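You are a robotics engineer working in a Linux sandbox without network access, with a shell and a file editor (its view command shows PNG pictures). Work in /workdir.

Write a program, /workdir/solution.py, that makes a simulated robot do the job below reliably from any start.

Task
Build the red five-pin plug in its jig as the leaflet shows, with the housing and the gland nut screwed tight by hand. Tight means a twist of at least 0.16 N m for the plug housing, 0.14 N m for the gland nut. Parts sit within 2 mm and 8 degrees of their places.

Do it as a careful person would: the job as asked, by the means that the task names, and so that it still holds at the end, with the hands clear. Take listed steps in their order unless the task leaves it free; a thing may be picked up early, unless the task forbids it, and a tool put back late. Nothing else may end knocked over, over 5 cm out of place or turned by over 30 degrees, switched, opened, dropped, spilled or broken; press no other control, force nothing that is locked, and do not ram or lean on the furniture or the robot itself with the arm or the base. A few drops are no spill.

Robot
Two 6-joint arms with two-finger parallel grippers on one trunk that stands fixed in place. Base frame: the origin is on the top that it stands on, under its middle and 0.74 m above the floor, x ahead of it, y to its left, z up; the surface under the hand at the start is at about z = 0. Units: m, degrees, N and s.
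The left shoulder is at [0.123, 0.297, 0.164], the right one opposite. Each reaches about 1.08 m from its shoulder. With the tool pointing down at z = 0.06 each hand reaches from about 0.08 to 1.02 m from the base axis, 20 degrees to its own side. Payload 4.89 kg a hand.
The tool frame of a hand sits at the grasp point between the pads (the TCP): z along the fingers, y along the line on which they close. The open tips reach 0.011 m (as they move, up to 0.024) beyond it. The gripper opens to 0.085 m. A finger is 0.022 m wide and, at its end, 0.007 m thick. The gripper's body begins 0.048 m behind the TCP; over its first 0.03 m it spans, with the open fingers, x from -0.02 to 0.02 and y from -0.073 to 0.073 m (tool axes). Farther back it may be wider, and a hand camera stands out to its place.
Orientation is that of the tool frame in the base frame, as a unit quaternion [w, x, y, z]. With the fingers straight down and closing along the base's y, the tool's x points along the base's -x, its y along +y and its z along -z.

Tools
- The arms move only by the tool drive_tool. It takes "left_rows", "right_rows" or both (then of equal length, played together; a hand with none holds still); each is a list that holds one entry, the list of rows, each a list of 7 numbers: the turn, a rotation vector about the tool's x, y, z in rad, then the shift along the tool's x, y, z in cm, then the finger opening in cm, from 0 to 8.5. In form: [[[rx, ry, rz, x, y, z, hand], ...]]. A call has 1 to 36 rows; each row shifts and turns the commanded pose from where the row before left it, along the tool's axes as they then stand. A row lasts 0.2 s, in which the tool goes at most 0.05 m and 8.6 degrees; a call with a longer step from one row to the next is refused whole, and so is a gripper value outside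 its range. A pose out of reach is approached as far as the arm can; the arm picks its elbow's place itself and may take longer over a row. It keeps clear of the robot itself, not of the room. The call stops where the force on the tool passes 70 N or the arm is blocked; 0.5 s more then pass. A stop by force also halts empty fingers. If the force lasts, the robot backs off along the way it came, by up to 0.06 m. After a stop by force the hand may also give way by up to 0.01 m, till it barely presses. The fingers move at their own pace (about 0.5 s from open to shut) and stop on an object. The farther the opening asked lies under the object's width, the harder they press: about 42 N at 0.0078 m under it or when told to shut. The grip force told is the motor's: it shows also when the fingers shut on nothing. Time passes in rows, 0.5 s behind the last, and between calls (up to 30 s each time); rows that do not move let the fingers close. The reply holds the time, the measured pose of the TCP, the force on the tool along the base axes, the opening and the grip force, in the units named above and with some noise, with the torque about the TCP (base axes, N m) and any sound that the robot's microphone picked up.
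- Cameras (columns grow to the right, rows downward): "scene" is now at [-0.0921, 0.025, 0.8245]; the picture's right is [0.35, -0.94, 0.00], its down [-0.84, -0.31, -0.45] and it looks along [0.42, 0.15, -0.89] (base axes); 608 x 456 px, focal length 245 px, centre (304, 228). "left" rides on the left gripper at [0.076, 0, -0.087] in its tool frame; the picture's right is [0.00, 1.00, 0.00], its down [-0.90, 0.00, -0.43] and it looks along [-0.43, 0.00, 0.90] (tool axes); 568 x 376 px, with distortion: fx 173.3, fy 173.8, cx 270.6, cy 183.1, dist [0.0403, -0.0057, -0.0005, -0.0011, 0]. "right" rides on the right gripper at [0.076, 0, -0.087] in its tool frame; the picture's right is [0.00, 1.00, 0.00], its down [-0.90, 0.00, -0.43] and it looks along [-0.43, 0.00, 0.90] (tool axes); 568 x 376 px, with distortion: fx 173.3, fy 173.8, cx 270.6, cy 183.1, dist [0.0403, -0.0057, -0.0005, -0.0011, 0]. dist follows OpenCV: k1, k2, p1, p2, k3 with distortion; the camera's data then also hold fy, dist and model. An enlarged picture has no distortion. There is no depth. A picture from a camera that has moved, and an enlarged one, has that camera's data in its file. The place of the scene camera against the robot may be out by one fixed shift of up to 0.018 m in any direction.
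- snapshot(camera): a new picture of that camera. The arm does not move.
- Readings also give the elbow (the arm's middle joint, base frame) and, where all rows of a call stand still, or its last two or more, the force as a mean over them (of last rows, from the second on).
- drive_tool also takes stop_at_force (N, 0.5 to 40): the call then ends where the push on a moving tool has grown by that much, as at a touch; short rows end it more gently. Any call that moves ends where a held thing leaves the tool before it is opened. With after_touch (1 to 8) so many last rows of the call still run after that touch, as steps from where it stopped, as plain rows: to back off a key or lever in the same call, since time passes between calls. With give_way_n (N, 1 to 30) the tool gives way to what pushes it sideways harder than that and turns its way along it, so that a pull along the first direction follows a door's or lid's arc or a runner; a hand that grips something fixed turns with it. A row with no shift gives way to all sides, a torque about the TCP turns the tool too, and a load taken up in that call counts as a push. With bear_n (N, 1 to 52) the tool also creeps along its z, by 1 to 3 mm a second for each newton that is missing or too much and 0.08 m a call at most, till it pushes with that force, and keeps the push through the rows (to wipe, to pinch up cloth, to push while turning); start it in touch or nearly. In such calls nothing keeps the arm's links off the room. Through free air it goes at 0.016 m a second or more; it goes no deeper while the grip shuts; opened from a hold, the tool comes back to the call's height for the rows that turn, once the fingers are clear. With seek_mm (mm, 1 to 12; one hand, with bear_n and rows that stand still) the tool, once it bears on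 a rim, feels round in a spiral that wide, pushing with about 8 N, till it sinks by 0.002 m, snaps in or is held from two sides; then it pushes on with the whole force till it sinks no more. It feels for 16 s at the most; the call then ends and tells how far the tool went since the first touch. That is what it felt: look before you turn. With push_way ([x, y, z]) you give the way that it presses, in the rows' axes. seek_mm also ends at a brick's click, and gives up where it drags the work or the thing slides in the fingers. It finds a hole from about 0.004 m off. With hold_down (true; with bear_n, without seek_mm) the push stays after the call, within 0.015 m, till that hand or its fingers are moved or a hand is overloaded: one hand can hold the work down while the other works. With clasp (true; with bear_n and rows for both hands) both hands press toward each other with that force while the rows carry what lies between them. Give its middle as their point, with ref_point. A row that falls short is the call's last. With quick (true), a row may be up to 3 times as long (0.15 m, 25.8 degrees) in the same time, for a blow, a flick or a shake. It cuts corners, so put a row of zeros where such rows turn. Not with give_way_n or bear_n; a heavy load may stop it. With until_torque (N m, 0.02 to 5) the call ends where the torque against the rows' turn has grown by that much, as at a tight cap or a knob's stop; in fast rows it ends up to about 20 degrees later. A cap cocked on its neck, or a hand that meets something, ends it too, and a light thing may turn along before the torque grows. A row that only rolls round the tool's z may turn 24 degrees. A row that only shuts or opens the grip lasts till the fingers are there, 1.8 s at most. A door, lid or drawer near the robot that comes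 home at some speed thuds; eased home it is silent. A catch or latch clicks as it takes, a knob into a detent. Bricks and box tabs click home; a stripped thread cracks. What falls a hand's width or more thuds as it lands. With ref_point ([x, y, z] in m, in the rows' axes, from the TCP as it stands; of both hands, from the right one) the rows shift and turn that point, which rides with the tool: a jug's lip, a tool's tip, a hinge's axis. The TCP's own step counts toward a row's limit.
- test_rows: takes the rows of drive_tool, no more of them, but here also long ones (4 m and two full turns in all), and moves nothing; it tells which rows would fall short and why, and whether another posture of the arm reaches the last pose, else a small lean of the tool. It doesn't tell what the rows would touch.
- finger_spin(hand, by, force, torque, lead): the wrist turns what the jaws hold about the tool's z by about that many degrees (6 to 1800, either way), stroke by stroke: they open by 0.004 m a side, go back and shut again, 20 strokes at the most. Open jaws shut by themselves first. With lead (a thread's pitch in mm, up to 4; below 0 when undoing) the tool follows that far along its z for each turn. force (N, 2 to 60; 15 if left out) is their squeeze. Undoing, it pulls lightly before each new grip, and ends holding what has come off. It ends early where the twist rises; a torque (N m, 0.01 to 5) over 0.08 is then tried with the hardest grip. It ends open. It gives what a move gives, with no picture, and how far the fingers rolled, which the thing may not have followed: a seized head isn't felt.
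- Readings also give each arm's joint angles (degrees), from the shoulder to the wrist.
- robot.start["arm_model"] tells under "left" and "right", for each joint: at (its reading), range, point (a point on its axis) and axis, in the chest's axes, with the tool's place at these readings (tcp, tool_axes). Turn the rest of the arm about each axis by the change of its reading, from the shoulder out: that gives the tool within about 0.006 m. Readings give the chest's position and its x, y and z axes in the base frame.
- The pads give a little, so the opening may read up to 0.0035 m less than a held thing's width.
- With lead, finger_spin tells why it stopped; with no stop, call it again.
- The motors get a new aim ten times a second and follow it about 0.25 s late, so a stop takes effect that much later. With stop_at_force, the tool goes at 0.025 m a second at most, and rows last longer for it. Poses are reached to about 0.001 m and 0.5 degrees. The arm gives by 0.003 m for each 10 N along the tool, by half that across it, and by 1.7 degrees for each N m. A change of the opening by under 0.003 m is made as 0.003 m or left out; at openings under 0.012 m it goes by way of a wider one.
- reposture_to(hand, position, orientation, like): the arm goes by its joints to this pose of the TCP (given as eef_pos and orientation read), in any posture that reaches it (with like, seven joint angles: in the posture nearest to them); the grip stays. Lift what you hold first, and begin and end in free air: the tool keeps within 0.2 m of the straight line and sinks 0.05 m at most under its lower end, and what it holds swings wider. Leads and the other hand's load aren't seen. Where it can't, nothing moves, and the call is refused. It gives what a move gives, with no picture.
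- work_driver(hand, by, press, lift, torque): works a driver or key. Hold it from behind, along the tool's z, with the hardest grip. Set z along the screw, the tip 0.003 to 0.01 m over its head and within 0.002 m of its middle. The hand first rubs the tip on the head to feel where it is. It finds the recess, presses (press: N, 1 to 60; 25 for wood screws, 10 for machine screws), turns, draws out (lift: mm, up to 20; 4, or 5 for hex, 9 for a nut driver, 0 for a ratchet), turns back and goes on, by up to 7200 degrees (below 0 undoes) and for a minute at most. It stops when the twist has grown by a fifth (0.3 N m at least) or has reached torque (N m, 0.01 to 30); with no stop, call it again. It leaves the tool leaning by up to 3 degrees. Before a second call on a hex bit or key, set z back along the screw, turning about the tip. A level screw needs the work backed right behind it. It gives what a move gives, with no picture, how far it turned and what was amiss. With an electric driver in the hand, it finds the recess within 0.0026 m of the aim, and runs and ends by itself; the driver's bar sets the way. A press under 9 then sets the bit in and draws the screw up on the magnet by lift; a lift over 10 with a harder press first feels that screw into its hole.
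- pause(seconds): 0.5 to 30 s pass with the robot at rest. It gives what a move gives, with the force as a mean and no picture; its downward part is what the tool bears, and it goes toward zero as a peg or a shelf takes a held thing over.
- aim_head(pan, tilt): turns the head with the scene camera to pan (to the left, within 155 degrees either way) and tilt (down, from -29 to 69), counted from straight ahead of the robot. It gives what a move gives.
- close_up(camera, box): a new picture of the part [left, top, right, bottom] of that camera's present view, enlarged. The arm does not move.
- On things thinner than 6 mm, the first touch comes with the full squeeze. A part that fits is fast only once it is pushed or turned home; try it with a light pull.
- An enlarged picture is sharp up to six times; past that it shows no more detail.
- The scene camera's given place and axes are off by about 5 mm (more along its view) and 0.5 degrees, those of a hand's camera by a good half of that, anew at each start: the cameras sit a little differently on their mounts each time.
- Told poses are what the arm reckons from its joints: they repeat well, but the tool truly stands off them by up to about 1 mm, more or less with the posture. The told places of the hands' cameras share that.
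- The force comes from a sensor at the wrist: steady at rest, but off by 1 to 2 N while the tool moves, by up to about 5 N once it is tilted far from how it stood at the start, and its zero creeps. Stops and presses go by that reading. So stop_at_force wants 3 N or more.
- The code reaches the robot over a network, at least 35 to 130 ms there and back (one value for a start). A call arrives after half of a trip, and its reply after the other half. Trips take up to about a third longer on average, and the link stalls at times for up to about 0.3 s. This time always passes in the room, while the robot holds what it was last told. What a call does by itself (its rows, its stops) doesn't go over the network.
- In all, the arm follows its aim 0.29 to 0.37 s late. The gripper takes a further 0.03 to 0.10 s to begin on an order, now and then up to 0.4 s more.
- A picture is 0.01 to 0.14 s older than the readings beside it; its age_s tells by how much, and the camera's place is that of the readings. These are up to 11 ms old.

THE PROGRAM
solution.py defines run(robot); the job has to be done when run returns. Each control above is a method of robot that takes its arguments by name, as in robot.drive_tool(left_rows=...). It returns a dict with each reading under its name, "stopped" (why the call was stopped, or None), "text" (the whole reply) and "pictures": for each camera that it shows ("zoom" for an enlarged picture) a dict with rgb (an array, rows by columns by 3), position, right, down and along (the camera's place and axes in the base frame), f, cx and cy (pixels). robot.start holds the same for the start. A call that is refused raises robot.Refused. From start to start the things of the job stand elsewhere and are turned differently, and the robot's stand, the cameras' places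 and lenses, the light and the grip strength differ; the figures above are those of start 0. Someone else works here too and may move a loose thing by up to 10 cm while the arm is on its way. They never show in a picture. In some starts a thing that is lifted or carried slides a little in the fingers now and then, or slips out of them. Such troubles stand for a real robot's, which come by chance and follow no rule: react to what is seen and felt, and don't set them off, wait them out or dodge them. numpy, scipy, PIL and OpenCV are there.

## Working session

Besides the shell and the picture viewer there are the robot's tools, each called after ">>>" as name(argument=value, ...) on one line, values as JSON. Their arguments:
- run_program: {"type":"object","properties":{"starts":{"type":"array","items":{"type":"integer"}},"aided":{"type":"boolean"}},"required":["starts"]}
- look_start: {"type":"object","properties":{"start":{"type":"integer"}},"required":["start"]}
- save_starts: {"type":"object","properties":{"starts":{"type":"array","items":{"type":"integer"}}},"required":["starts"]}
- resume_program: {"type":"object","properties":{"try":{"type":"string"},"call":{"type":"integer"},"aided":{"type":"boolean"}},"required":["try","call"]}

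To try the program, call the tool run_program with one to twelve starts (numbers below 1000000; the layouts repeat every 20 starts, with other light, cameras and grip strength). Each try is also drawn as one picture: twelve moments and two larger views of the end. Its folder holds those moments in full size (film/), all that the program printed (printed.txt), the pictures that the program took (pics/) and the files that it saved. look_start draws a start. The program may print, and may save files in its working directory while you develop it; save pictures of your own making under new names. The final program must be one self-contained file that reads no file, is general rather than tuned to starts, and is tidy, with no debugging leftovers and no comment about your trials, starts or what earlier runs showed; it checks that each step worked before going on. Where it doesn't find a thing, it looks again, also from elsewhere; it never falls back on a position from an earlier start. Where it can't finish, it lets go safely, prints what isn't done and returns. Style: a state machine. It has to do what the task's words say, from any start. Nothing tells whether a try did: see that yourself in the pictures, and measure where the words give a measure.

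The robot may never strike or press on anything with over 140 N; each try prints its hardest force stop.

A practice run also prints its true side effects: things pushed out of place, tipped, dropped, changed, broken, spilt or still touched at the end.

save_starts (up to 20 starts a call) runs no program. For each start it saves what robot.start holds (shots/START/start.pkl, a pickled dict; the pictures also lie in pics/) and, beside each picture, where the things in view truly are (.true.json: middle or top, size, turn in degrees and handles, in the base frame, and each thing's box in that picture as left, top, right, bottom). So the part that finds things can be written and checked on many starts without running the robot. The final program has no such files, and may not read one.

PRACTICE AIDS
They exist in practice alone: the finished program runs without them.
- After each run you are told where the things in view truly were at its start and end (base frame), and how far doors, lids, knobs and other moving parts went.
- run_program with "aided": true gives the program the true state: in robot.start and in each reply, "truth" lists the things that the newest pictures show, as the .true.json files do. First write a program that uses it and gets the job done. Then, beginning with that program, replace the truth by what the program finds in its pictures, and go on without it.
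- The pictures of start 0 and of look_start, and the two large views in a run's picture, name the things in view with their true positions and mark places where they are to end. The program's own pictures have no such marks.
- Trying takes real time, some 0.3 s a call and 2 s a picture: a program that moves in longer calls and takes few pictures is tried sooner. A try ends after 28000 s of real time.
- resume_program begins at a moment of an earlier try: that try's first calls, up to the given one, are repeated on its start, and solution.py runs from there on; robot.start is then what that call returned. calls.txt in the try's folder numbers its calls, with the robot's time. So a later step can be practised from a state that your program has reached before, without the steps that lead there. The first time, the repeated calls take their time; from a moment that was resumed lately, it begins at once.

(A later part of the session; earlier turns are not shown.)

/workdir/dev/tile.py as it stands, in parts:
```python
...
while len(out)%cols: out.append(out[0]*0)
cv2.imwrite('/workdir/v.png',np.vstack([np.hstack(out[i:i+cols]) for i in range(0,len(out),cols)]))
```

```bash
mkdir -p /workdir/src; cd /workdir/src; cat > a_base.py <<'E'
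"""Builds the five-pin plug in its jig, with both arms and their hand cameras.

Lengths are in mm, angles in degrees, poses are 4x4 matrices in the base frame.
A part's frame has its origin in the middle of its foot, z along its axis and
x toward its key or its big hole.
"""
import cv2
import numpy as np
from scipy.optimize import least_squares
from scipy.spatial.transform import Rotation

# ---------------------------------------------------------------- geometry

UP = np.array([0.0, 0.0, 1.0])
FINGERS_DOWN = np.diag([-1.0, 1.0, -1.0, 1.0])


def pose(position=(0, 0, 0), rotation=None):
    result = np.eye(4)
    result[:3, 3] = position
    if rotation is not None:
        result[:3, :3] = rotation
    return result


def shift(x=0.0, y=0.0, z=0.0):
    return pose((x, y, z))


def turn(x=0.0, y=0.0, z=0.0):
    return pose(rotation=Rotation.from_rotvec([x, y, z], degrees=True).as_matrix())


def nudge(values):
    """The pose made of three shifts and a rotation vector."""
    return shift(*values[:3]) @ turn(*values[3:])


def inverse(frame):
    return np.linalg.inv(frame)


def apply(frame, points):
    return np.asarray(points, float) @ frame[:3, :3].T + frame[:3, 3]


def origin(frame):
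    return frame[:3, 3].copy()


def rotation_vector(frame):
    return Rotation.from_matrix(frame[:3, :3]).as_rotvec(degrees=True)


def wrap(angle):
    return (angle + 180.0) % 360.0 - 180.0


def unit(vectors):
    return vectors / (np.linalg.norm(vectors, axis=-1, keepdims=True) + 1e-9)


def bearing(vector):
    return np.degrees(np.arctan2(vector[1], vector[0]))


def heading(tool):
    """The turn of a hand about the vertical; 0 when it closes along the base's y."""
    return wrap(bearing(tool[:3, 1]) - 90.0)


def tilt(frame):
    return np.degrees(np.arccos(np.clip(frame[2, 2], -1, 1)))


def standing(x, y, z, yaw=0.0):
    return shift(x, y, z) @ turn(z=yaw)


def pointing_down(x, y, z, yaw=0.0):
    return standing(x, y, z, yaw) @ FINGERS_DOWN


def finger_reach(gap):
    """How far the fingertips stand beyond the TCP; they swing on an arc."""
    return np.sqrt(57.5 ** 2 - (gap / 2 - 5.7) ** 2) - 33.0


class Trouble(Exception):
    """A step cannot be finished."""


E
cat > d_arm.py <<'E'
# ---------------------------------------------------------------- arms


class Arm:
    """One arm with its gripper and its camera."""

    def __init__(self, robot, side):
        self.robot, self.side = robot, side
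        self.sign = 1 if side == "left" else -1
        self.reply = robot.start
        self.lens = robot.start["pictures"][side]
        self.mount = np.zeros(6)
        self.opening = min(85.0, self.gap)
        self.aim, self.yaw = None, None
        self.accept_pose()

    def reading(self, name):
        return np.asarray(self.reply[f"{self.side}_{name}"], float)

    @property
    def tool(self):
        w, x, y, z = self.reading("orientation")
        return pose(self.reading("eef_pos") * 1000, Rotation.from_quat([x, y, z, w]).as_matrix())

    @property
    def gap(self):
        return float(self.reading("finger_gap")) * 1000

    def accept_pose(self):
        """Takes the measured pose as the commanded one, with the wrist's winding."""
        self.aim = self.tool
        joints = self.reading("joint angles")
        winding = self.sign * (joints[-1] - joints[0])
        self.yaw = winding + wrap(heading(self.aim) - winding)

    def rows_to(self, target, step, swing):
        """Rows along a straight line that never wind the wrist through its stop."""
        start, yaw = self.aim, self.yaw
        way = origin(target) - origin(start)
        spin = heading(target) - yaw
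        lean = turn(z=-yaw) @ pose(rotation=start[:3, :3])
        tip = rotation_vector(inverse(lean) @ turn(z=-heading(target)) @ target)
        count = int(np.ceil(max(np.linalg.norm(way) / step, (abs(spin) + np.linalg.norm(tip)) / swing, 1)))
        rows = []
        for share in np.arange(1, count + 1) / count:
            goal = shift(*(origin(start) + share * way)) @ turn(z=yaw + share * spin) @ lean @ turn(*(share * tip))
            change = inverse(self.aim) @ goal
            angles = np.round(np.radians(rotation_vector(change)), 3)
            travel = np.round(origin(change), 1)
            self.aim = self.aim @ shift(*travel) @ turn(*np.degrees(angles))
            rows.append([*map(float, angles), *map(float, travel / 10), self.opening / 10])
        self.yaw = yaw + spin
        return rows

    def rest_rows(self, count):
        return [[0.0] * 6 + [self.opening / 10] for _ in range(count)]

    def drive(self, rows, **options):
        for first in range(0, len(rows), 36):
            self.reply = self.robot.drive_tool(**{f"{self.side}_rows": [rows[first:first + 36]]}, **options)
            if self.reply["stopped"]:
                return False
        return True

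    def move(self, *targets, opening=None, step=35.0, swing=8.0, settle=1):
        """Moves through the poses; tells whether the hand got to the last one."""
        if opening is not None:
            self.opening = float(np.clip(opening, 0, 85))
        rows = [row for target in targets for row in self.rows_to(target, step, swing)]
        done = self.drive(rows + self.rest_rows(settle))
        miss = inverse(self.aim) @ self.tool
        if done and np.linalg.norm(origin(miss)) < 2.0 and np.linalg.norm(rotation_vector(miss)) < 1.2:
            return True
        self.accept_pose()
        return False

    def feel(self, way, force, step=2.0):
        """Moves by `way` until the hand meets something; tells whether it did."""
        start = self.aim
        if self.drive(self.rows_to(shift(*way) @ start, step, 8.0), stop_at_force=force):
            return False
        direction = unit(np.asarray(way, float))
        self.aim = shift(*(direction * (direction @ (origin(self.tool) - origin(start))))) @ start
        return True

    def grip(self, opening):
        self.opening = float(np.clip(opening, 0, 85))
        self.drive(self.rest_rows(1))
        return self.gap

    def look(self, point, size):
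        """An enlarged picture that shows `size` mm around a point."""
        lens = self.lens
        x, y, depth = apply(inverse(self.tool @ CAMERA @ nudge(self.mount)), point)
        height, width = lens["rgb"].shape[:2]
        depth = max(depth, 30.0)
        half = np.array([width, height]) * np.clip(lens["f"] * size / depth / height, 1 / 6, 1) / 2
        middle = lens["f"] * np.array([x, y]) / depth + [lens["cx"], lens["cy"]]
        middle = np.clip(middle, half, [width, height] - half)
        box = [int(round(value)) for value in (*(middle - half), *(middle + half))]
        picture = self.robot.close_up(camera=self.side, box=box)["pictures"]["zoom"]
        return View(picture, origin(self.tool), self.gap, self.mount)


E
cat > ../dev/s1.py <<'E'
import pickle
a=np.radians(25.46)
CAMERA=pose((76,0,-86.3),np.array([[0,1,0],[-np.cos(a),0,-np.sin(a)],[-np.sin(a),0,np.cos(a)]]).T)
N=[0]
def View(picture,tcp,gap,mount):
    pickle.dump(dict(picture=picture,tcp=tcp,gap=gap),open('v%03d.pkl'%N[0],'wb')); N[0]+=1
def run(robot):
    A=[Arm(robot,s) for s in('left','right')]
    for a in A:
        x,y,z=origin(a.aim); print(a.move(pointing_down(x,y,380),opening=85))
    for a in A[::-1] if origin(A[0].aim)[1]<100 else A:
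        print(a.move(pointing_down(310,a.sign*330,380)))
    T={}
    for a in A:
        for y in (300,80):
            print(a.move(pointing_down(310,a.sign*y,330),pointing_down(310,a.sign*y,280)))
            a.look([290,a.sign*y,0],400)
            for t in robot.snapshot(camera=a.side)['truth']: T[t['name'],tuple(t['centre'])]=t
        a.move(pointing_down(310,a.sign*330,300))
    pickle.dump(T,open('truth.pkl','wb'))
E
cd ..; cat src/a_base.py src/d_arm.py dev/s1.py > solution.py
```

```text
(no output)
```

>>> run_program(starts=[0,1,3,4,5,9,11,13,15,16,17,18], aided=true)

```text
start 0: the program ran to its end; ended at 22 s after 18 calls; force stops 0; side effects: none; picture: runs/014_start0/film.png
truly, at the start (base frame, m): plug shroud middle [0.316, 0.352, 0.031], turned -99.0 degrees; pin retainer middle [0.373, -0.035, 0.01], turned -78.0 degrees; gasket middle [0.234, 0.367, 0.007], turned -99.0 degrees; cable seal middle [0.386, -0.099, 0.013], turned -78.0 degrees; clamp ring middle [0.397, -0.149, 0.01], turned -78.0 degrees; plug housing middle [0.329, 0.436, 0.036], turned -99.0 degrees; gland nut middle [0.248, 0.453, 0.017], turned -99.0 degrees; five-pin plug leaflet middle [0.588, 0.102, 0.133], turned -94.0 degrees; gland tray middle [0.384, -0.089, 0.007], turned -78.0 degrees; housing tray middle [0.282, 0.401, 0.007], turned -99.0 degrees
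truly, at the end (base frame, m): plug shroud middle [0.316, 0.352, 0.031], turned -99.0 degrees; pin retainer middle [0.373, -0.035, 0.01], turned -78.0 degrees; gasket middle [0.234, 0.367, 0.007], turned -99.0 degrees; cable seal middle [0.386, -0.099, 0.013], turned -78.0 degrees; clamp ring middle [0.397, -0.149, 0.01], turned -78.0 degrees; thick earth pin middle [0.135, 0.109, 0.038], turned -76.0 degrees; thin pin middle [0.12, 0.167, 0.038], turned -76.0 degrees; thin pin middle [0.128, 0.138, 0.038], turned -76.0 degrees; thin pin middle [0.143, 0.08, 0.038], turned -76.0 degrees; thin pin middle [0.15, 0.05, 0.038], turned -76.0 degrees; plug housing middle [0.329, 0.436, 0.036], turned -99.0 degrees; gland nut middle [0.248, 0.453, 0.017], turned -99.0 degrees; scorched tier middle [0.38, -0.39, 0.021], turned -90.0 degrees; tower lid middle [0.275, -0.39, 0.007], turned -90.0 degrees; housing tray middle [0.282, 0.401, 0.007], turned -99.0 degrees; charger tier middle [0.275, -0.49, 0.015], turned -90.0 degrees
True
True
True
True
True
True
True
True

start 1: the program ran to its end; ended at 23 s after 18 calls; force stops 0; side effects: none; picture: runs/014_start1/film.png
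truly, at the start (base frame, m): plug shroud middle [0.397, 0.157, 0.031], turned -103.0 degrees; pin retainer middle [0.449, -0.138, 0.01], turned -100.0 degrees; gasket middle [0.317, 0.177, 0.007], turned -103.0 degrees; cable seal middle [0.438, -0.202, 0.013], turned -100.0 degrees; clamp ring middle [0.429, -0.253, 0.01], turned -100.0 degrees; thick earth pin middle [0.203, -0.205, 0.038], turned -122.0 degrees; plug housing middle [0.416, 0.24, 0.036], turned -103.0 degrees; gland nut middle [0.337, 0.261, 0.017], turned -103.0 degrees; five-pin plug leaflet middle [0.622, -0.002, 0.133], turned -90.0 degrees; scorched tier middle [0.38, -0.54, 0.021], turned -90.0 degrees; housing tray middle [0.367, 0.208, 0.007], turned -103.0 degrees; socket tier middle [0.38, -0.64, 0.021], turned -90.0 degrees; tower lid middle [0.275, -0.54, 0.007], turned -90.0 degrees; gland tray middle [0.44, -0.192, 0.007], turned -100.0 degrees; charger tier middle [0.275, -0.64, 0.015], turned -90.0 degrees; tower leaflet middle [0.614, -0.78, 0.133], turned -90.0 degrees
truly, at the end (base frame, m): plug shroud middle [0.397, 0.157, 0.031], turned -103.0 degrees; pin retainer middle [0.449, -0.138, 0.01], turned -100.0 degrees; gasket middle [0.317, 0.177, 0.007], turned -103.0 degrees; cable seal middle [0.438, -0.202, 0.013], turned -100.0 degrees; clamp ring middle [0.429, -0.253, 0.01], turned -100.0 degrees; thick earth pin middle [0.203, -0.205, 0.038], turned -122.0 degrees; thin pin middle [0.235, -0.154, 0.038], turned -122.0 degrees; thin pin middle [0.219, -0.179, 0.038], turned -122.0 degrees; thin pin middle [0.188, -0.23, 0.038], turned -122.0 degrees; thin pin middle [0.172, -0.255, 0.038], turned -122.0 degrees; plug housing middle [0.416, 0.24, 0.036], turned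 -103.0 degrees; gland nut middle [0.337, 0.261, 0.017], turned -103.0 degrees; housing tray middle [0.367, 0.208, 0.007], turned -103.0 degrees; pin holder middle [0.203, -0.205, 0.014], turned -122.0 degrees; gland tray middle [0.44, -0.192, 0.007], turned -100.0 degrees; scorched tier middle [0.38, -0.54, 0.021], turned -90.0 degrees
True
True
True
True
True
True
True
True

start 3: the program ran to its end; ended at 23 s after 18 calls; force stops 0; side effects: none; picture: runs/014_start3/film.png
truly, at the start (base frame, m): plug shroud middle [0.315, 0.295, 0.031], turned -77.0 degrees; pin retainer middle [0.316, -0.045, 0.01], turned -88.0 degrees; gasket middle [0.235, 0.276, 0.007], turned -77.0 degrees; cable seal middle [0.319, -0.11, 0.013], turned -88.0 degrees; clamp ring middle [0.321, -0.162, 0.01], turned -88.0 degrees; plug housing middle [0.295, 0.377, 0.036], turned -77.0 degrees; gland nut middle [0.214, 0.361, 0.017], turned -77.0 degrees; five-pin plug leaflet middle [0.512, 0.086, 0.133], turned -91.0 degrees; housing tray middle [0.266, 0.327, 0.007], turned -77.0 degrees; gland tray middle [0.318, -0.1, 0.007], turned -88.0 degrees
truly, at the end (base frame, m): plug shroud middle [0.315, 0.295, 0.031], turned -77.0 degrees; pin retainer middle [0.316, -0.045, 0.01], turned -88.0 degrees; gasket middle [0.235, 0.276, 0.007], turned -77.0 degrees; cable seal middle [0.319, -0.11, 0.013], turned -88.0 degrees; clamp ring middle [0.321, -0.162, 0.01], turned -88.0 degrees; thick earth pin middle [0.122, -0.093, 0.038], turned -68.0 degrees; thin pin middle [0.099, -0.037, 0.038], turned -68.0 degrees; thin pin middle [0.111, -0.065, 0.038], turned -68.0 degrees; thin pin middle [0.133, -0.121, 0.038], turned -68.0 degrees; thin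 pin middle [0.145, -0.148, 0.038], turned -68.0 degrees; plug housing middle [0.295, 0.377, 0.036], turned -77.0 degrees; gland nut middle [0.214, 0.361, 0.017], turned -77.0 degrees; housing tray middle [0.266, 0.327, 0.007], turned -77.0 degrees; scorched tier middle [0.28, -0.44, 0.021], turned -90.0 degrees; tower lid middle [0.175, -0.44, 0.007], turned -90.0 degrees; socket tier middle [0.28, -0.54, 0.021], turned -90.0 degrees
True
True
True
True
True
True
True
True

start 4: the program ran to its end; ended at 23 s after 18 calls; force stops 0; side effects: none; picture: runs/014_start4/film.png
truly, at the start (base frame, m): plug shroud middle [0.286, 0.244, 0.031], turned -120.0 degrees; pin retainer middle [0.285, -0.085, 0.01], turned -122.0 degrees; gasket middle [0.214, 0.286, 0.007], turned -120.0 degrees; clamp ring middle [0.223, -0.184, 0.01], turned -122.0 degrees; plug housing middle [0.327, 0.318, 0.036], turned -120.0 degrees; gland nut middle [0.258, 0.362, 0.017], turned -120.0 degrees; five-pin plug leaflet middle [0.532, 0.161, 0.133], turned -93.0 degrees; housing tray middle [0.272, 0.302, 0.007], turned -120.0 degrees; gland tray middle [0.256, -0.132, 0.007], turned -122.0 degrees; scorched tier middle [0.33, -0.44, 0.021], turned -90.0 degrees
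truly, at the end (base frame, m): plug shroud middle [0.286, 0.244, 0.031], turned -120.0 degrees; pin retainer middle [0.285, -0.085, 0.01], turned -122.0 degrees; gasket middle [0.214, 0.286, 0.007], turned -120.0 degrees; cable seal middle [0.25, -0.14, 0.013], turned -122.0 degrees; clamp ring middle [0.223, -0.184, 0.01], turned -122.0 degrees; thick earth pin middle [0.096, -0.046, 0.038], turned -90.0 degrees; thin pin middle [0.096, 0.014, 0.038], turned -90.0 degrees; thin pin middle [0.096, -0.016, 0.038], turned -90.0 degrees; thin pin middle [0.096, -0.076, 0.038], turned -90.0 degrees; thin pin middle [0.096, -0.106, 0.038], turned -90.0 degrees; plug housing middle [0.327, 0.318, 0.036], turned -120.0 degrees; gland nut middle [0.258, 0.362, 0.017], turned -120.0 degrees; scorched tier middle [0.33, -0.44, 0.021], turned -90.0 degrees; housing tray middle [0.272, 0.302, 0.007], turned -120.0 degrees; tower lid middle [0.225, -0.44, 0.007], turned -90.0 degrees; five-pin plug leaflet middle [0.532, 0.161, 0.133], turned -93.0 degrees
True
True
True
True
True
True
True
True

start 5: the program ran to its end; ended at 23 s after 18 calls; force stops 0; side effects: none; picture: runs/014_start5/film.png
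truly, at the start (base frame, m): plug shroud middle [0.332, 0.246, 0.031], turned -113.0 degrees; pin retainer middle [0.323, -0.095, 0.01], turned -73.0 degrees; gasket middle [0.256, 0.279, 0.007], turned -113.0 degrees; cable seal middle [0.342, -0.157, 0.013], turned -73.0 degrees; clamp ring middle [0.358, -0.207, 0.01], turned -73.0 degrees; plug housing middle [0.364, 0.324, 0.036], turned -113.0 degrees; gland nut middle [0.29, 0.359, 0.017], turned -113.0 degrees; five-pin plug leaflet middle [0.573, 0.142, 0.133], turned -91.0 degrees; gland tray middle [0.339, -0.148, 0.007], turned -73.0 degrees; housing tray middle [0.311, 0.301, 0.007], turned -113.0 degrees
truly, at the end (base frame, m): plug shroud middle [0.332, 0.246, 0.031], turned -113.0 degrees; pin retainer middle [0.323, -0.095, 0.01], turned -73.0 degrees; gasket middle [0.256, 0.279, 0.007], turned -113.0 degrees; cable seal middle [0.342, -0.157, 0.013], turned -73.0 degrees; clamp ring middle [0.358, -0.207, 0.01], turned -73.0 degrees; thick earth pin middle [0.134, 0.043, 0.038], turned -105.0 degrees; thin pin middle [0.15, 0.101, 0.038], turned -105.0 degrees; thin pin middle [0.142, 0.072, 0.038], turned -105.0 degrees; thin pin middle [0.127, 0.014, 0.038], turned -105.0 degrees; thin pin middle [0.119, -0.015, 0.038], turned -105.0 degrees; plug housing middle [0.364, 0.324, 0.036], turned -113.0 degrees; gland nut middle [0.29, 0.359, 0.017], turned -113.0 degrees; housing tray middle [0.311, 0.301, 0.007], turned -113.0 degrees; scorched tier middle [0.38, -0.44, 0.021], turned -90.0 degrees; tower lid middle [0.275, -0.44, 0.007], turned -90.0 degrees; gland tray middle [0.339, -0.148, 0.007], turned -73.0 degrees
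True
True
True
True
True
True
True
True

start 9: the program ran to its end; ended at 25 s after 18 calls; force stops 0; side effects: none; picture: runs/014_start9/film.png
truly, at the start (base frame, m): plug shroud middle [0.318, 0.169, 0.031], turned -117.0 degrees; pin retainer middle [0.338, -0.13, 0.01], turned -78.0 degrees; gasket middle [0.245, 0.208, 0.007], turned -117.0 degrees; cable seal middle [0.351, -0.194, 0.013], turned -78.0 degrees; clamp ring middle [0.362, -0.245, 0.01], turned -78.0 degrees; thick earth pin middle [0.213, -0.196, 0.038], turned -84.0 degrees; plug housing middle [0.357, 0.245, 0.036], turned -117.0 degrees; gland nut middle [0.285, 0.286, 0.017], turned -117.0 degrees; five-pin plug leaflet middle [0.59, 0.021, 0.133], turned -83.0 degrees; scorched tier middle [0.38, -0.54, 0.021], turned -90.0 degrees; tower leaflet middle [0.614, -0.78, 0.133], turned -90.0 degrees; gland tray middle [0.349, -0.184, 0.007], turned -78.0 degrees; housing tray middle [0.302, 0.226, 0.007], turned -117.0 degrees; pin holder middle [0.213, -0.196, 0.014], turned -84.0 degrees
truly, at the end (base frame, m): plug shroud middle [0.318, 0.169, 0.031], turned -117.0 degrees; pin retainer middle [0.338, -0.13, 0.01], turned -78.0 degrees; gasket middle [0.245, 0.208, 0.007], turned -117.0 degrees; cable seal middle [0.351, -0.194, 0.013], turned -78.0 degrees; clamp ring middle [0.362, -0.245, 0.01], turned -78.0 degrees; thick earth pin middle [0.213, -0.196, 0.038], turned -84.0 degrees; thin pin middle [0.207, -0.136, 0.038], turned -84.0 degrees; thin pin middle [0.21, -0.166, 0.038], turned -84.0 degrees; thin pin middle [0.215, -0.226, 0.038], turned -84.0 degrees; thin pin middle [0.218, -0.256, 0.038], turned -84.0 degrees; plug housing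 middle [0.357, 0.245, 0.036], turned -117.0 degrees; gland nut middle [0.285, 0.286, 0.017], turned -117.0 degrees; housing tray middle [0.302, 0.226, 0.007], turned -117.0 degrees; pin holder middle [0.213, -0.196, 0.014], turned -84.0 degrees; gland tray middle [0.349, -0.184, 0.007], turned -78.0 degrees; scorched tier middle [0.38, -0.54, 0.021], turned -90.0 degrees
True
True
True
True
True
True
True
True

start 11: the program ran to its end; ended at 24 s after 18 calls; force stops 0; side effects: none; picture: runs/014_start11/film.png
truly, at the start (base frame, m): plug shroud middle [0.245, 0.161, 0.031], turned -67.0 degrees; pin retainer middle [0.322, -0.137, 0.01], turned -96.0 degrees; gasket middle [0.169, 0.129, 0.007], turned -67.0 degrees; cable seal middle [0.315, -0.202, 0.013], turned -96.0 degrees; clamp ring middle [0.31, -0.254, 0.01], turned -96.0 degrees; plug housing middle [0.211, 0.239, 0.036], turned -67.0 degrees; gland nut middle [0.134, 0.209, 0.017], turned -67.0 degrees; five-pin plug leaflet middle [0.54, 0.049, 0.133], turned -99.0 degrees; tower leaflet middle [0.564, -0.78, 0.133], turned -90.0 degrees
truly, at the end (base frame, m): plug shroud middle [0.245, 0.161, 0.031], turned -67.0 degrees; pin retainer middle [0.322, -0.137, 0.01], turned -96.0 degrees; gasket middle [0.169, 0.129, 0.007], turned -67.0 degrees; cable seal middle [0.315, -0.202, 0.013], turned -96.0 degrees; clamp ring middle [0.31, -0.254, 0.01], turned -96.0 degrees; thick earth pin middle [0.14, -0.124, 0.038], turned -57.0 degrees; thin pin middle [0.107, -0.074, 0.038], turned -57.0 degrees; thin pin middle [0.124, -0.099, 0.038], turned -57.0 degrees; thin pin middle [0.156, -0.149, 0.038], turned -57.0 degrees; thin pin middle [0.173, -0.174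, 0.038], turned -57.0 degrees; plug housing middle [0.211, 0.239, 0.036], turned -67.0 degrees; gland nut middle [0.134, 0.209, 0.017], turned -67.0 degrees; gland tray middle [0.316, -0.192, 0.007], turned -96.0 degrees; scorched tier middle [0.33, -0.54, 0.021], turned -90.0 degrees; housing tray middle [0.191, 0.184, 0.007], turned -67.0 degrees; tower lid middle [0.225, -0.54, 0.007], turned -90.0 degrees
True
True
True
True
True
True
True
True

start 13: the program ran to its end; ended at 24 s after 18 calls; force stops 0; side effects: none; picture: runs/014_start13/film.png
truly, at the start (base frame, m): plug shroud middle [0.209, 0.165, 0.031], turned -77.0 degrees; pin retainer middle [0.335, -0.145, 0.01], turned -90.0 degrees; gasket middle [0.128, 0.147, 0.007], turned -77.0 degrees; cable seal middle [0.335, -0.21, 0.013], turned -90.0 degrees; clamp ring middle [0.335, -0.262, 0.01], turned -90.0 degrees; plug housing middle [0.19, 0.247, 0.036], turned -77.0 degrees; gland nut middle [0.109, 0.232, 0.017], turned -77.0 degrees; five-pin plug leaflet middle [0.525, 0.047, 0.133], turned -96.0 degrees; scorched tier middle [0.33, -0.54, 0.021], turned -90.0 degrees; gland tray middle [0.335, -0.2, 0.007], turned -90.0 degrees; socket tier middle [0.33, -0.64, 0.021], turned -90.0 degrees; tower lid middle [0.225, -0.54, 0.007], turned -90.0 degrees; pin holder middle [0.223, -0.21, 0.014], turned -78.0 degrees; charger tier middle [0.225, -0.64, 0.015], turned -90.0 degrees; tower leaflet middle [0.564, -0.78, 0.133], turned -90.0 degrees
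truly, at the end (base frame, m): plug shroud middle [0.209, 0.165, 0.031], turned -77.0 degrees; pin retainer middle [0.335, -0.145, 0.01], turned -90.0 degrees; gasket middle [0.128, 0.147, 0.007], turned -77.0 degrees; cable seal middle [0.335, -0.21, 0.013], turned -90.0 degrees; clamp ring middle [0.335, -0.262, 0.01], turned -90.0 degrees; thick earth pin middle [0.223, -0.21, 0.038], turned -78.0 degrees; thin pin middle [0.211, -0.152, 0.038], turned -78.0 degrees; thin pin middle [0.217, -0.181, 0.038], turned -78.0 degrees; thin pin middle [0.229, -0.24, 0.038], turned -78.0 degrees; thin pin middle [0.235, -0.269, 0.038], turned -78.0 degrees; plug housing middle [0.19, 0.247, 0.036], turned -77.0 degrees; gland nut middle [0.109, 0.232, 0.017], turned -77.0 degrees; pin holder middle [0.223, -0.21, 0.014], turned -78.0 degrees; gland tray middle [0.335, -0.2, 0.007], turned -90.0 degrees; scorched tier middle [0.33, -0.54, 0.021], turned -90.0 degrees; housing tray middle [0.16, 0.197, 0.007], turned -77.0 degrees
True
True
True
True
True
True
True
True

start 15: the program ran to its end; ended at 25 s after 18 calls; force stops 0; side effects: none; picture: runs/014_start15/film.png
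truly, at the start (base frame, m): plug shroud middle [0.203, 0.131, 0.031], turned -99.0 degrees; pin retainer middle [0.269, -0.214, 0.01], turned -95.0 degrees; gasket middle [0.122, 0.146, 0.007], turned -99.0 degrees; cable seal middle [0.263, -0.278, 0.013], turned -95.0 degrees; clamp ring middle [0.259, -0.33, 0.01], turned -95.0 degrees; plug housing middle [0.216, 0.215, 0.036], turned -99.0 degrees; gland nut middle [0.136, 0.232, 0.017], turned -99.0 degrees; five-pin plug leaflet middle [0.463, 0.055, 0.133], turned -94.0 degrees; scorched tier middle [0.28, -0.59, 0.021], turned -90.0 degrees; tower leaflet middle [0.514, -0.83, 0.133], turned -90.0 degrees; socket tier middle [0.28, -0.69, 0.021], turned -90.0 degrees; tower lid middle [0.175, -0.59, 0.007], turned -90.0 degrees; charger tier middle [0.175, -0.69, 0.015], turned -90.0 degrees; gland tray middle [0.264, -0.269, 0.007], turned -95.0 degrees
truly, at the end (base frame, m): plug shroud middle [0.203, 0.131, 0.031], turned -99.0 degrees; pin retainer middle [0.269, -0.214, 0.01], turned -95.0 degrees; gasket middle [0.122, 0.146, 0.007], turned -99.0 degrees; cable seal middle [0.263, -0.278, 0.013], turned -95.0 degrees; clamp ring middle [0.259, -0.33, 0.01], turned -95.0 degrees; thick earth pin middle [0.133, -0.234, 0.038], turned -76.0 degrees; thin pin middle [0.119, -0.175, 0.038], turned -76.0 degrees; thin pin middle [0.126, -0.204, 0.038], turned -76.0 degrees; thin pin middle [0.14, -0.263, 0.038], turned -76.0 degrees; thin pin middle [0.147, -0.292, 0.038], turned -76.0 degrees; plug housing middle [0.216, 0.215, 0.036], turned -99.0 degrees; gland nut middle [0.136, 0.232, 0.017], turned -99.0 degrees; gland tray middle [0.264, -0.269, 0.007], turned -95.0 degrees; pin holder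 middle [0.133, -0.234, 0.014], turned -76.0 degrees; housing tray middle [0.17, 0.18, 0.007], turned -99.0 degrees; five-pin plug leaflet middle [0.463, 0.055, 0.133], turned -94.0 degrees
True
True
True
True
True
True
True
True

start 16: the program ran to its end; ended at 23 s after 18 calls; force stops 0; side effects: none; picture: runs/014_start16/film.png
truly, at the start (base frame, m): plug shroud middle [0.322, 0.206, 0.031], turned -59.0 degrees; pin retainer middle [0.38, -0.127, 0.01], turned -82.0 degrees; gasket middle [0.251, 0.164, 0.007], turned -59.0 degrees; cable seal middle [0.39, -0.192, 0.013], turned -82.0 degrees; clamp ring middle [0.397, -0.243, 0.01], turned -82.0 degrees; plug housing middle [0.278, 0.279, 0.036], turned -59.0 degrees; gland nut middle [0.206, 0.239, 0.017], turned -59.0 degrees; five-pin plug leaflet middle [0.597, -0.116, 0.133], turned -93.0 degrees; gland tray middle [0.388, -0.182, 0.007], turned -82.0 degrees; scorched tier middle [0.38, -0.54, 0.021], turned -90.0 degrees; housing tray middle [0.265, 0.222, 0.007], turned -59.0 degrees
truly, at the end (base frame, m): plug shroud middle [0.322, 0.206, 0.031], turned -59.0 degrees; pin retainer middle [0.38, -0.127, 0.01], turned -82.0 degrees; gasket middle [0.251, 0.164, 0.007], turned -59.0 degrees; cable seal middle [0.39, -0.192, 0.013], turned -82.0 degrees; clamp ring middle [0.397, -0.243, 0.01], turned -82.0 degrees; thick earth pin middle [0.202, -0.068, 0.038], turned -62.0 degrees; thin pin middle [0.173, -0.015, 0.038], turned -62.0 degrees; thin pin middle [0.187, -0.041, 0.038], turned -62.0 degrees; thin pin middle [0.216, -0.094, 0.038], turned -62.0 degrees; thin pin middle [0.23, -0.121, 0.038], turned -62.0 degrees; plug housing middle [0.278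, 0.279, 0.036], turned -59.0 degrees; gland nut middle [0.206, 0.239, 0.017], turned -59.0 degrees; housing tray middle [0.265, 0.222, 0.007], turned -59.0 degrees; gland tray middle [0.388, -0.182, 0.007], turned -82.0 degrees; scorched tier middle [0.38, -0.54, 0.021], turned -90.0 degrees; tower lid middle [0.275, -0.54, 0.007], turned -90.0 degrees
True
True
True
True
True
True
True
True

start 17: the program ran to its end; ended at 22 s after 18 calls; force stops 0; side effects: none; picture: runs/014_start17/film.png
truly, at the start (base frame, m): plug shroud middle [0.249, 0.146, 0.031], turned -86.0 degrees; pin retainer middle [0.255, -0.148, 0.01], turned -85.0 degrees; gasket middle [0.167, 0.141, 0.007], turned -86.0 degrees; cable seal middle [0.26, -0.213, 0.013], turned -85.0 degrees; clamp ring middle [0.264, -0.265, 0.01], turned -85.0 degrees; plug housing middle [0.242, 0.231, 0.036], turned -86.0 degrees; gland nut middle [0.16, 0.228, 0.017], turned -86.0 degrees; five-pin plug leaflet middle [0.454, 0.052, 0.133], turned -89.0 degrees; scorched tier middle [0.28, -0.54, 0.021], turned -90.0 degrees
truly, at the end (base frame, m): plug shroud middle [0.249, 0.146, 0.031], turned -86.0 degrees; pin retainer middle [0.255, -0.148, 0.01], turned -85.0 degrees; gasket middle [0.167, 0.141, 0.007], turned -86.0 degrees; cable seal middle [0.26, -0.213, 0.013], turned -85.0 degrees; clamp ring middle [0.264, -0.265, 0.01], turned -85.0 degrees; thick earth pin middle [0.098, -0.122, 0.038], turned -73.0 degrees; thin pin middle [0.106, -0.151, 0.038], turned -73.0 degrees; thin pin middle [0.115, -0.18, 0.038], turned -73.0 degrees; plug housing middle [0.242, 0.231, 0.036], turned -86.0 degrees; gland nut middle [0.16, 0.228, 0.017], turned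 -86.0 degrees; gland tray middle [0.259, -0.203, 0.007], turned -85.0 degrees; housing tray middle [0.205, 0.186, 0.007], turned -86.0 degrees; scorched tier middle [0.28, -0.54, 0.021], turned -90.0 degrees; five-pin plug leaflet middle [0.454, 0.052, 0.133], turned -89.0 degrees; tower lid middle [0.175, -0.54, 0.007], turned -90.0 degrees; pin holder middle [0.098, -0.122, 0.014], turned -73.0 degrees
True
True
True
True
True
True
True
True

start 18: the program ran to its end; ended at 23 s after 18 calls; force stops 0; side effects: none; picture: runs/014_start18/film.png
truly, at the start (base frame, m): plug shroud middle [0.341, 0.15, 0.031], turned -119.0 degrees; pin retainer middle [0.411, -0.164, 0.01], turned -110.0 degrees; gasket middle [0.269, 0.191, 0.007], turned -119.0 degrees; cable seal middle [0.389, -0.225, 0.013], turned -110.0 degrees; clamp ring middle [0.371, -0.274, 0.01], turned -110.0 degrees; plug housing middle [0.381, 0.225, 0.036], turned -119.0 degrees; gland nut middle [0.311, 0.267, 0.017], turned -119.0 degrees; five-pin plug leaflet middle [0.601, -0.009, 0.133], turned -93.0 degrees; scorched tier middle [0.38, -0.54, 0.021], turned -90.0 degrees; socket tier middle [0.38, -0.64, 0.021], turned -90.0 degrees; tower lid middle [0.275, -0.54, 0.007], turned -90.0 degrees; gland tray middle [0.392, -0.216, 0.007], turned -110.0 degrees; charger tier middle [0.275, -0.64, 0.015], turned -90.0 degrees; tower leaflet middle [0.614, -0.78, 0.133], turned -90.0 degrees; housing tray middle [0.326, 0.207, 0.007], turned -119.0 degrees; tower foot middle [0.305, -0.78, 0.07], turned -90.0 degrees
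truly, at the end (base frame, m): plug shroud middle [0.341, 0.15, 0.031], turned -119.0 degrees; pin retainer middle [0.411, -0.164, 0.01], turned -110.0 degrees; gasket middle [0.269, 0.191, 0.007], turned -119.0 degrees; cable seal middle [0.389, -0.225, 0.013], turned -110.0 degrees; clamp ring middle [0.371, -0.274, 0.01], turned -110.0 degrees; thick earth pin middle [0.171, -0.163, 0.038], turned -122.0 degrees; thin pin middle [0.203, -0.112, 0.038], turned -122.0 degrees; thin pin middle [0.187, -0.137, 0.038], turned -122.0 degrees; thin pin middle [0.156, -0.188, 0.038], turned -122.0 degrees; thin pin middle [0.14, -0.214, 0.038], turned -122.0 degrees; plug housing middle [0.381, 0.225, 0.036], turned -119.0 degrees; gland nut middle [0.311, 0.267, 0.017], turned -119.0 degrees; housing tray middle [0.326, 0.207, 0.007], turned -119.0 degrees; gland tray middle [0.392, -0.216, 0.007], turned -110.0 degrees; scorched tier middle [0.38, -0.54, 0.021], turned -90.0 degrees; pin holder middle [0.171, -0.163, 0.014], turned -122.0 degrees
True
True
True
True
True
True
True
True
```

```bash
cd /workdir; cat > dev/pk.py <<'E'
import sys,pickle,cv2,numpy as np
cols=int(sys.argv[1]); sc=float(sys.argv[2]); out=[]
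for f in sys.argv[3:]:
    d=pickle.load(open(f,'rb')); i=d['picture']['rgb'][:,:,::-1]
    k=min(568/i.shape[1],376/i.shape[0])*sc
    i=cv2.resize(i,None,fx=k,fy=k,interpolation=cv2.INTER_CUBIC if k>1 else cv2.INTER_AREA)
    c=np.zeros((int(376*sc)+2,int(568*sc)+2,3),np.uint8); c[:i.shape[0],:i.shape[1]]=i
    cv2.putText(c,f.split('runs/')[-1][:-4],(4,14),0,.45,(0,255,255),1); out.append(c)
while len(out)%cols: out.append(out[0]*0)
cv2.imwrite('/workdir/v.png',np.vstack([np.hstack(out[i:i+cols]) for i in range(0,len(out),cols)]))
E
python3 dev/pk.py 4 .8 runs/014_start{0,3,4,13,15,17}/v00*.pkl
python3 - <<'E'
import pickle,numpy as np
np.set_printoptions(precision=3,suppress=True,linewidth=170)
for s in range(0,20):
    d=pickle.load(open(f'shots/{s}/start.pkl','rb'))
    m=d['arm_model']
    if s==0:
        for h in m:
            print(h,{k:v for k,v in m[h].items() if k!='joints'} if isinstance(m[h],dict) else m[h])
            for j in m[h].get('joints',[]): print('   ',j)
    print(s,d['chest position'],[m[h]['joints'][0]['point'] for h in('left','right')])
E
```

```text
left {'at': [-27.0, -11.55, 0.0, 102.64, 91.12, 89.98, -27.02], 'range': [[-170.0, 170.0], [-95.0, 112.0], [0.0, 0.0], [2.0, 164.0], [-66.0, 273.0], [-170.0, 170.0], [-175.0, 175.0]], 'point': [[0.06, 0.42, 0.0], [0.1227, 0.297, 0.0], [0.1227, 0.297, 0.0], [-0.0127, 0.3751, 0.4164], [0.3365, 0.5531, 0.409], [0.3942, 0.4399, 0.409], [0.4834, 0.4853, 0.3091]], 'axis': [[0.0, 0.0, -1.0], [-0.454, 0.891, 0.0], [0.0, 0.0, 0.0], [-0.454, 0.891, 0.0], [0.454, -0.891, 0.0], [0.891, 0.454, 0.0006], [-0.0007, 0.0001, 1.0]], 'slides': [False, False, False, False, False, False, False], 'tcp': [0.4835, 0.4853, 0.167], 'tool_axes': [[-1.0, 0.0003, -0.0007], [0.0003, 1.0, -0.0001], [0.0007, -0.0001, -1.0]]}
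right {'at': [27.15, 19.33, 0.0, 72.47, 91.81, 89.96, 27.2], 'range': [[-170.0, 170.0], [-95.0, 112.0], [0.0, 0.0], [2.0, 164.0], [-66.0, 273.0], [-170.0, 170.0], [-175.0, 175.0]], 'point': [[0.06, -0.42, 0.0], [-0.003, -0.2972, 0.0], [-0.003, -0.2972, 0.0], [0.182, -0.3496, 0.4011], [0.5306, -0.1707, 0.3888], [0.4727, -0.0577, 0.3888], [0.5616, -0.012, 0.2888]], 'axis': [[0.0, 0.0, 1.0], [-0.4564, 0.8898, 0.0], [0.0, 0.0, 0.0], [-0.4564, 0.8898, 0.0], [0.4564, -0.8898, 0.0], [-0.8898, -0.4564, -0.0001], [-0.0002, 0.0006, -1.0]], 'slides': [False, False, False, False, False, False, False], 'tcp': [0.5616, -0.012, 0.1467], 'tool_axes': [[-1.0, 0.0008, 0.0002], [0.0008, 1.0, 0.0006], [-0.0002, 0.0006, -1.0]]}Traceback (most recent call last):
  File "<stdin>", line 10, in <module>
KeyError: 'joints'
```

View /workdir/v.png

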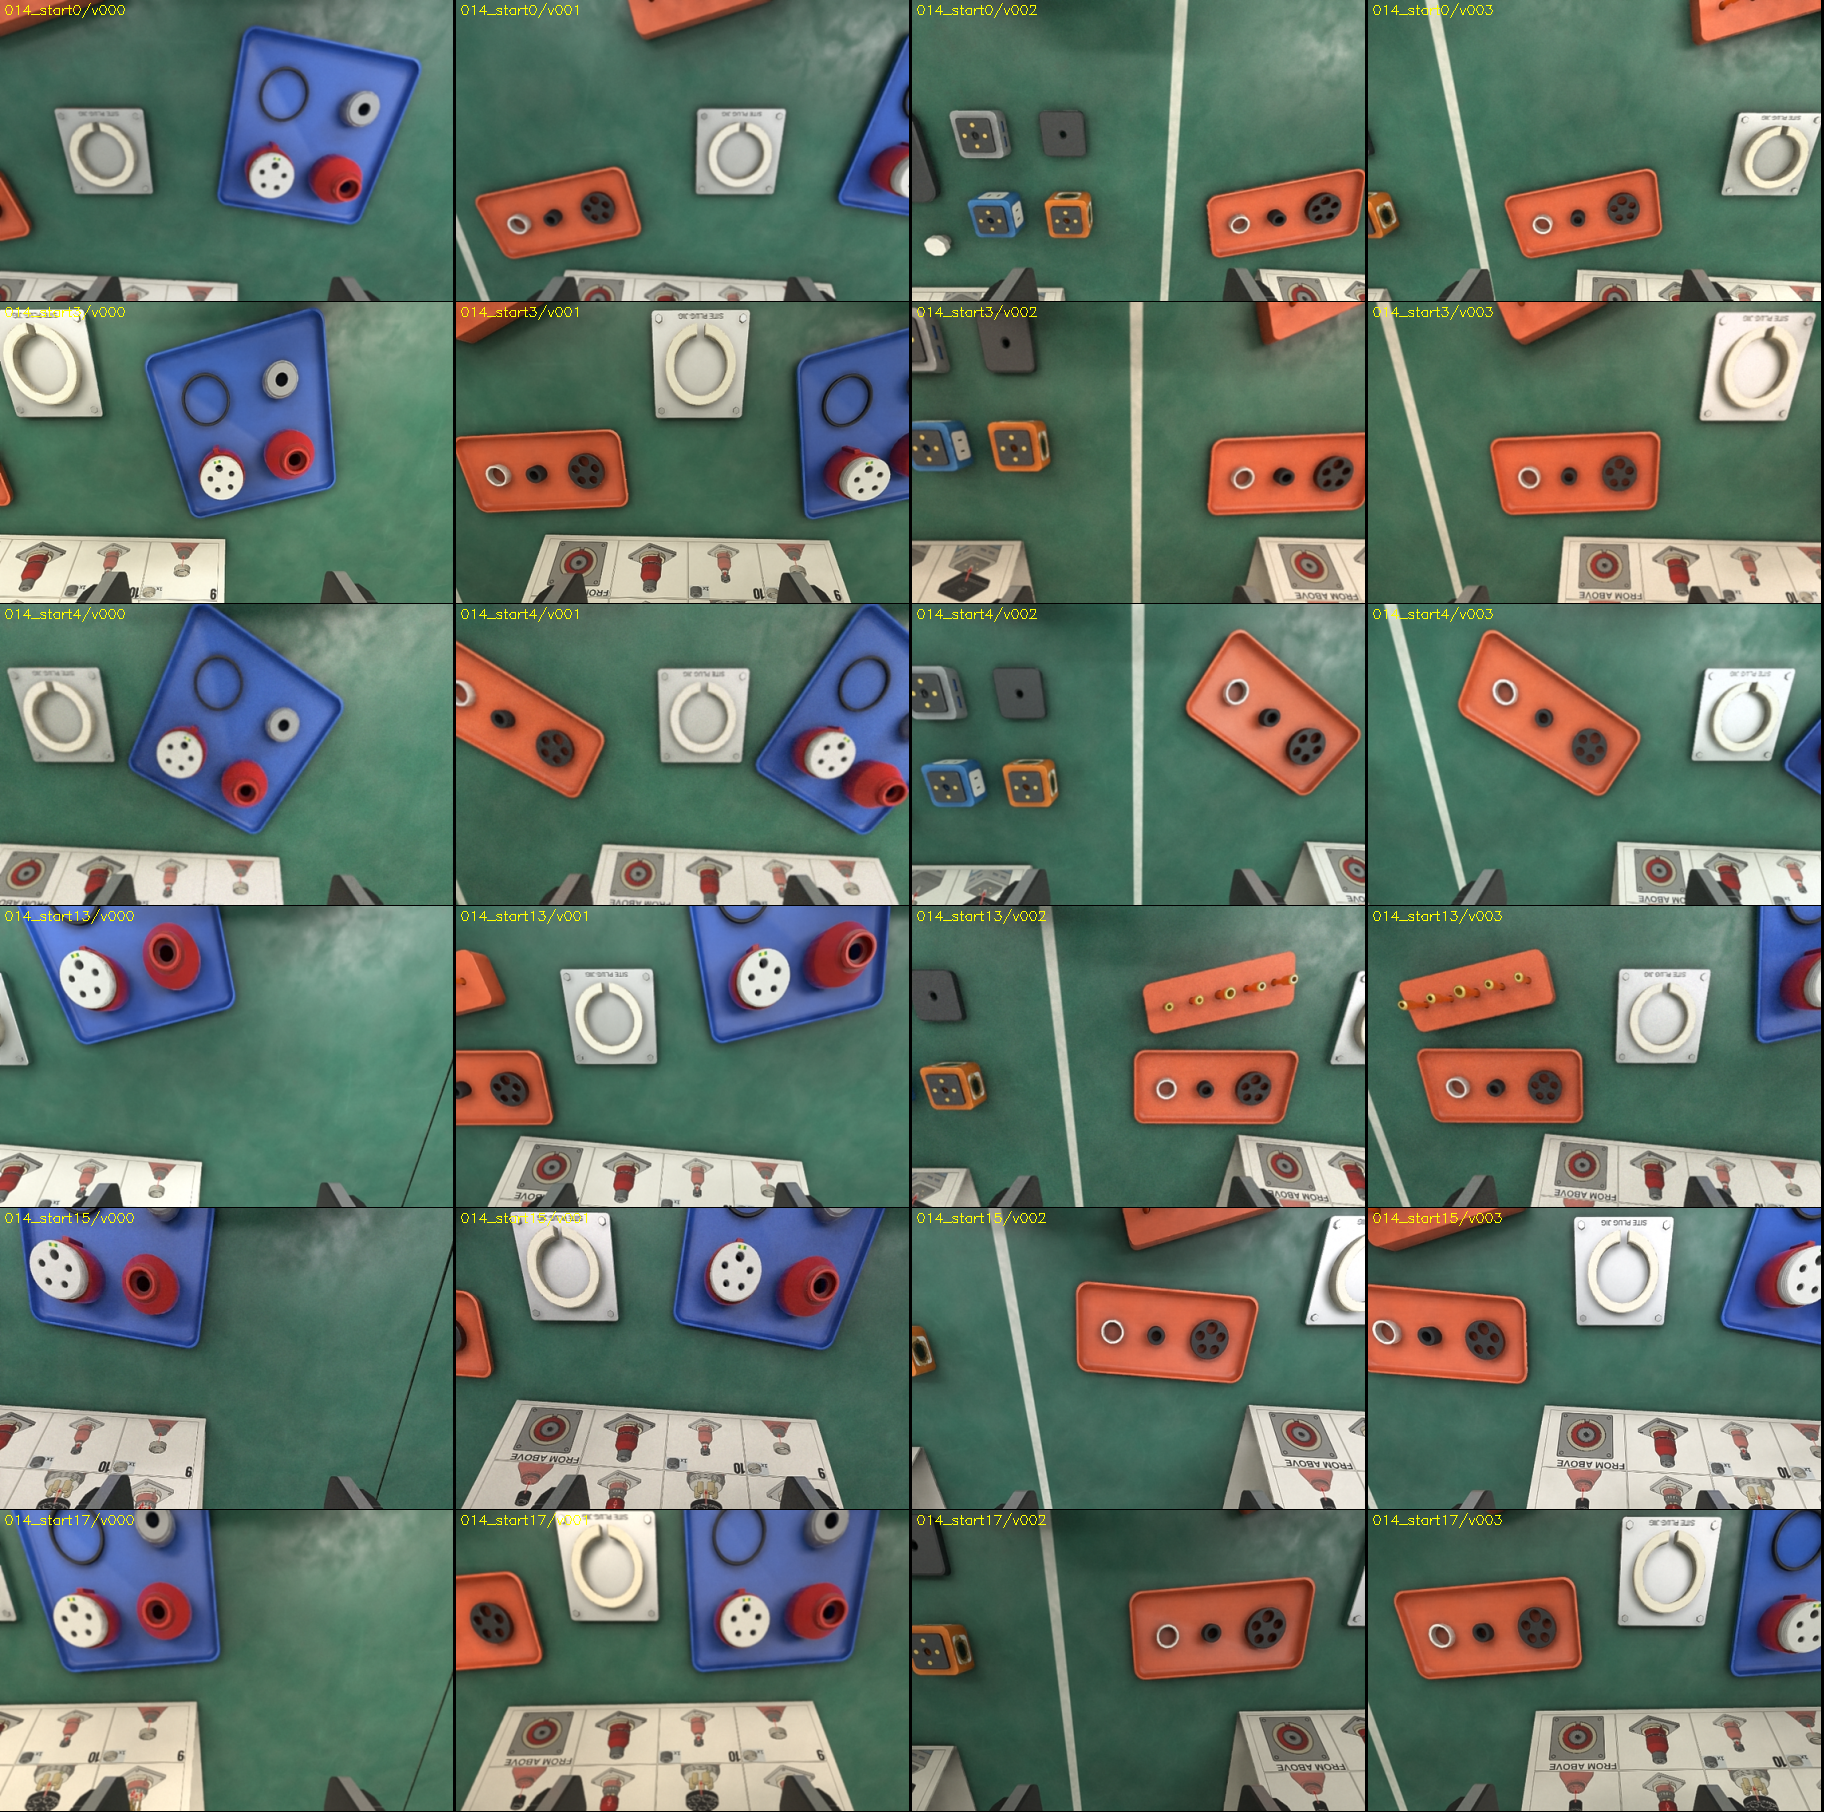

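```bash
cd /workdir; cat > dev/s2.py <<'E'
import pickle
a=np.radians(25.46)
CAMERA=pose((76,0,-86.3),np.array([[0,1,0],[-np.cos(a),0,-np.sin(a)],[-np.sin(a),0,np.cos(a)]]).T)
N=[0]
def View(picture,tcp,gap,mount):
    pickle.dump(dict(picture=picture,tcp=tcp,gap=gap),open('v%03d.pkl'%N[0],'wb')); N[0]+=1
def run(robot):
    A=[Arm(robot,s) for s in('left','right')]
    for a in A:
        x,y,z=origin(a.aim); a.move(pointing_down(x,y,380),opening=85)
    for a in A[::-1] if origin(A[0].aim)[1]<100 else A:
        a.move(pointing_down(310,a.sign*330,380))
    T={}; ok=[]
    for a in A:
        for y in (230,0):
            ok.append(a.move(pointing_down(290,a.sign*y,330),pointing_down(290,a.sign*y,290)))
            a.look([340,a.sign*y,0],300); a.look([160,a.sign*y,0],300)
            for t in robot.snapshot(camera=a.side)['truth']: T[t['name'],tuple(t['centre'])]=t
        a.move(pointing_down(310,a.sign*330,300))
    pickle.dump(T,open('truth.pkl','wb')); print(ok)
    a=A[1]; f=open('tr.txt','w')
    for tg in [(147,-292,86,0),(96,14,86,0),(96,14,86,60),(200,-100,86,0)]:
        s=(a.aim,a.yaw); rows=a.rows_to(pointing_down(tg[0],tg[1],180,tg[3]),1000,400)+a.rows_to(pointing_down(*tg),1000,400); a.aim,a.yaw=s
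        r=robot.test_rows(right_rows=[rows]); print(tg,{k:v for k,v in r.items() if k not in('truth',)},file=f)
E
cat src/a_base.py src/d_arm.py dev/s2.py > solution.py
```

```text
(no output)
```

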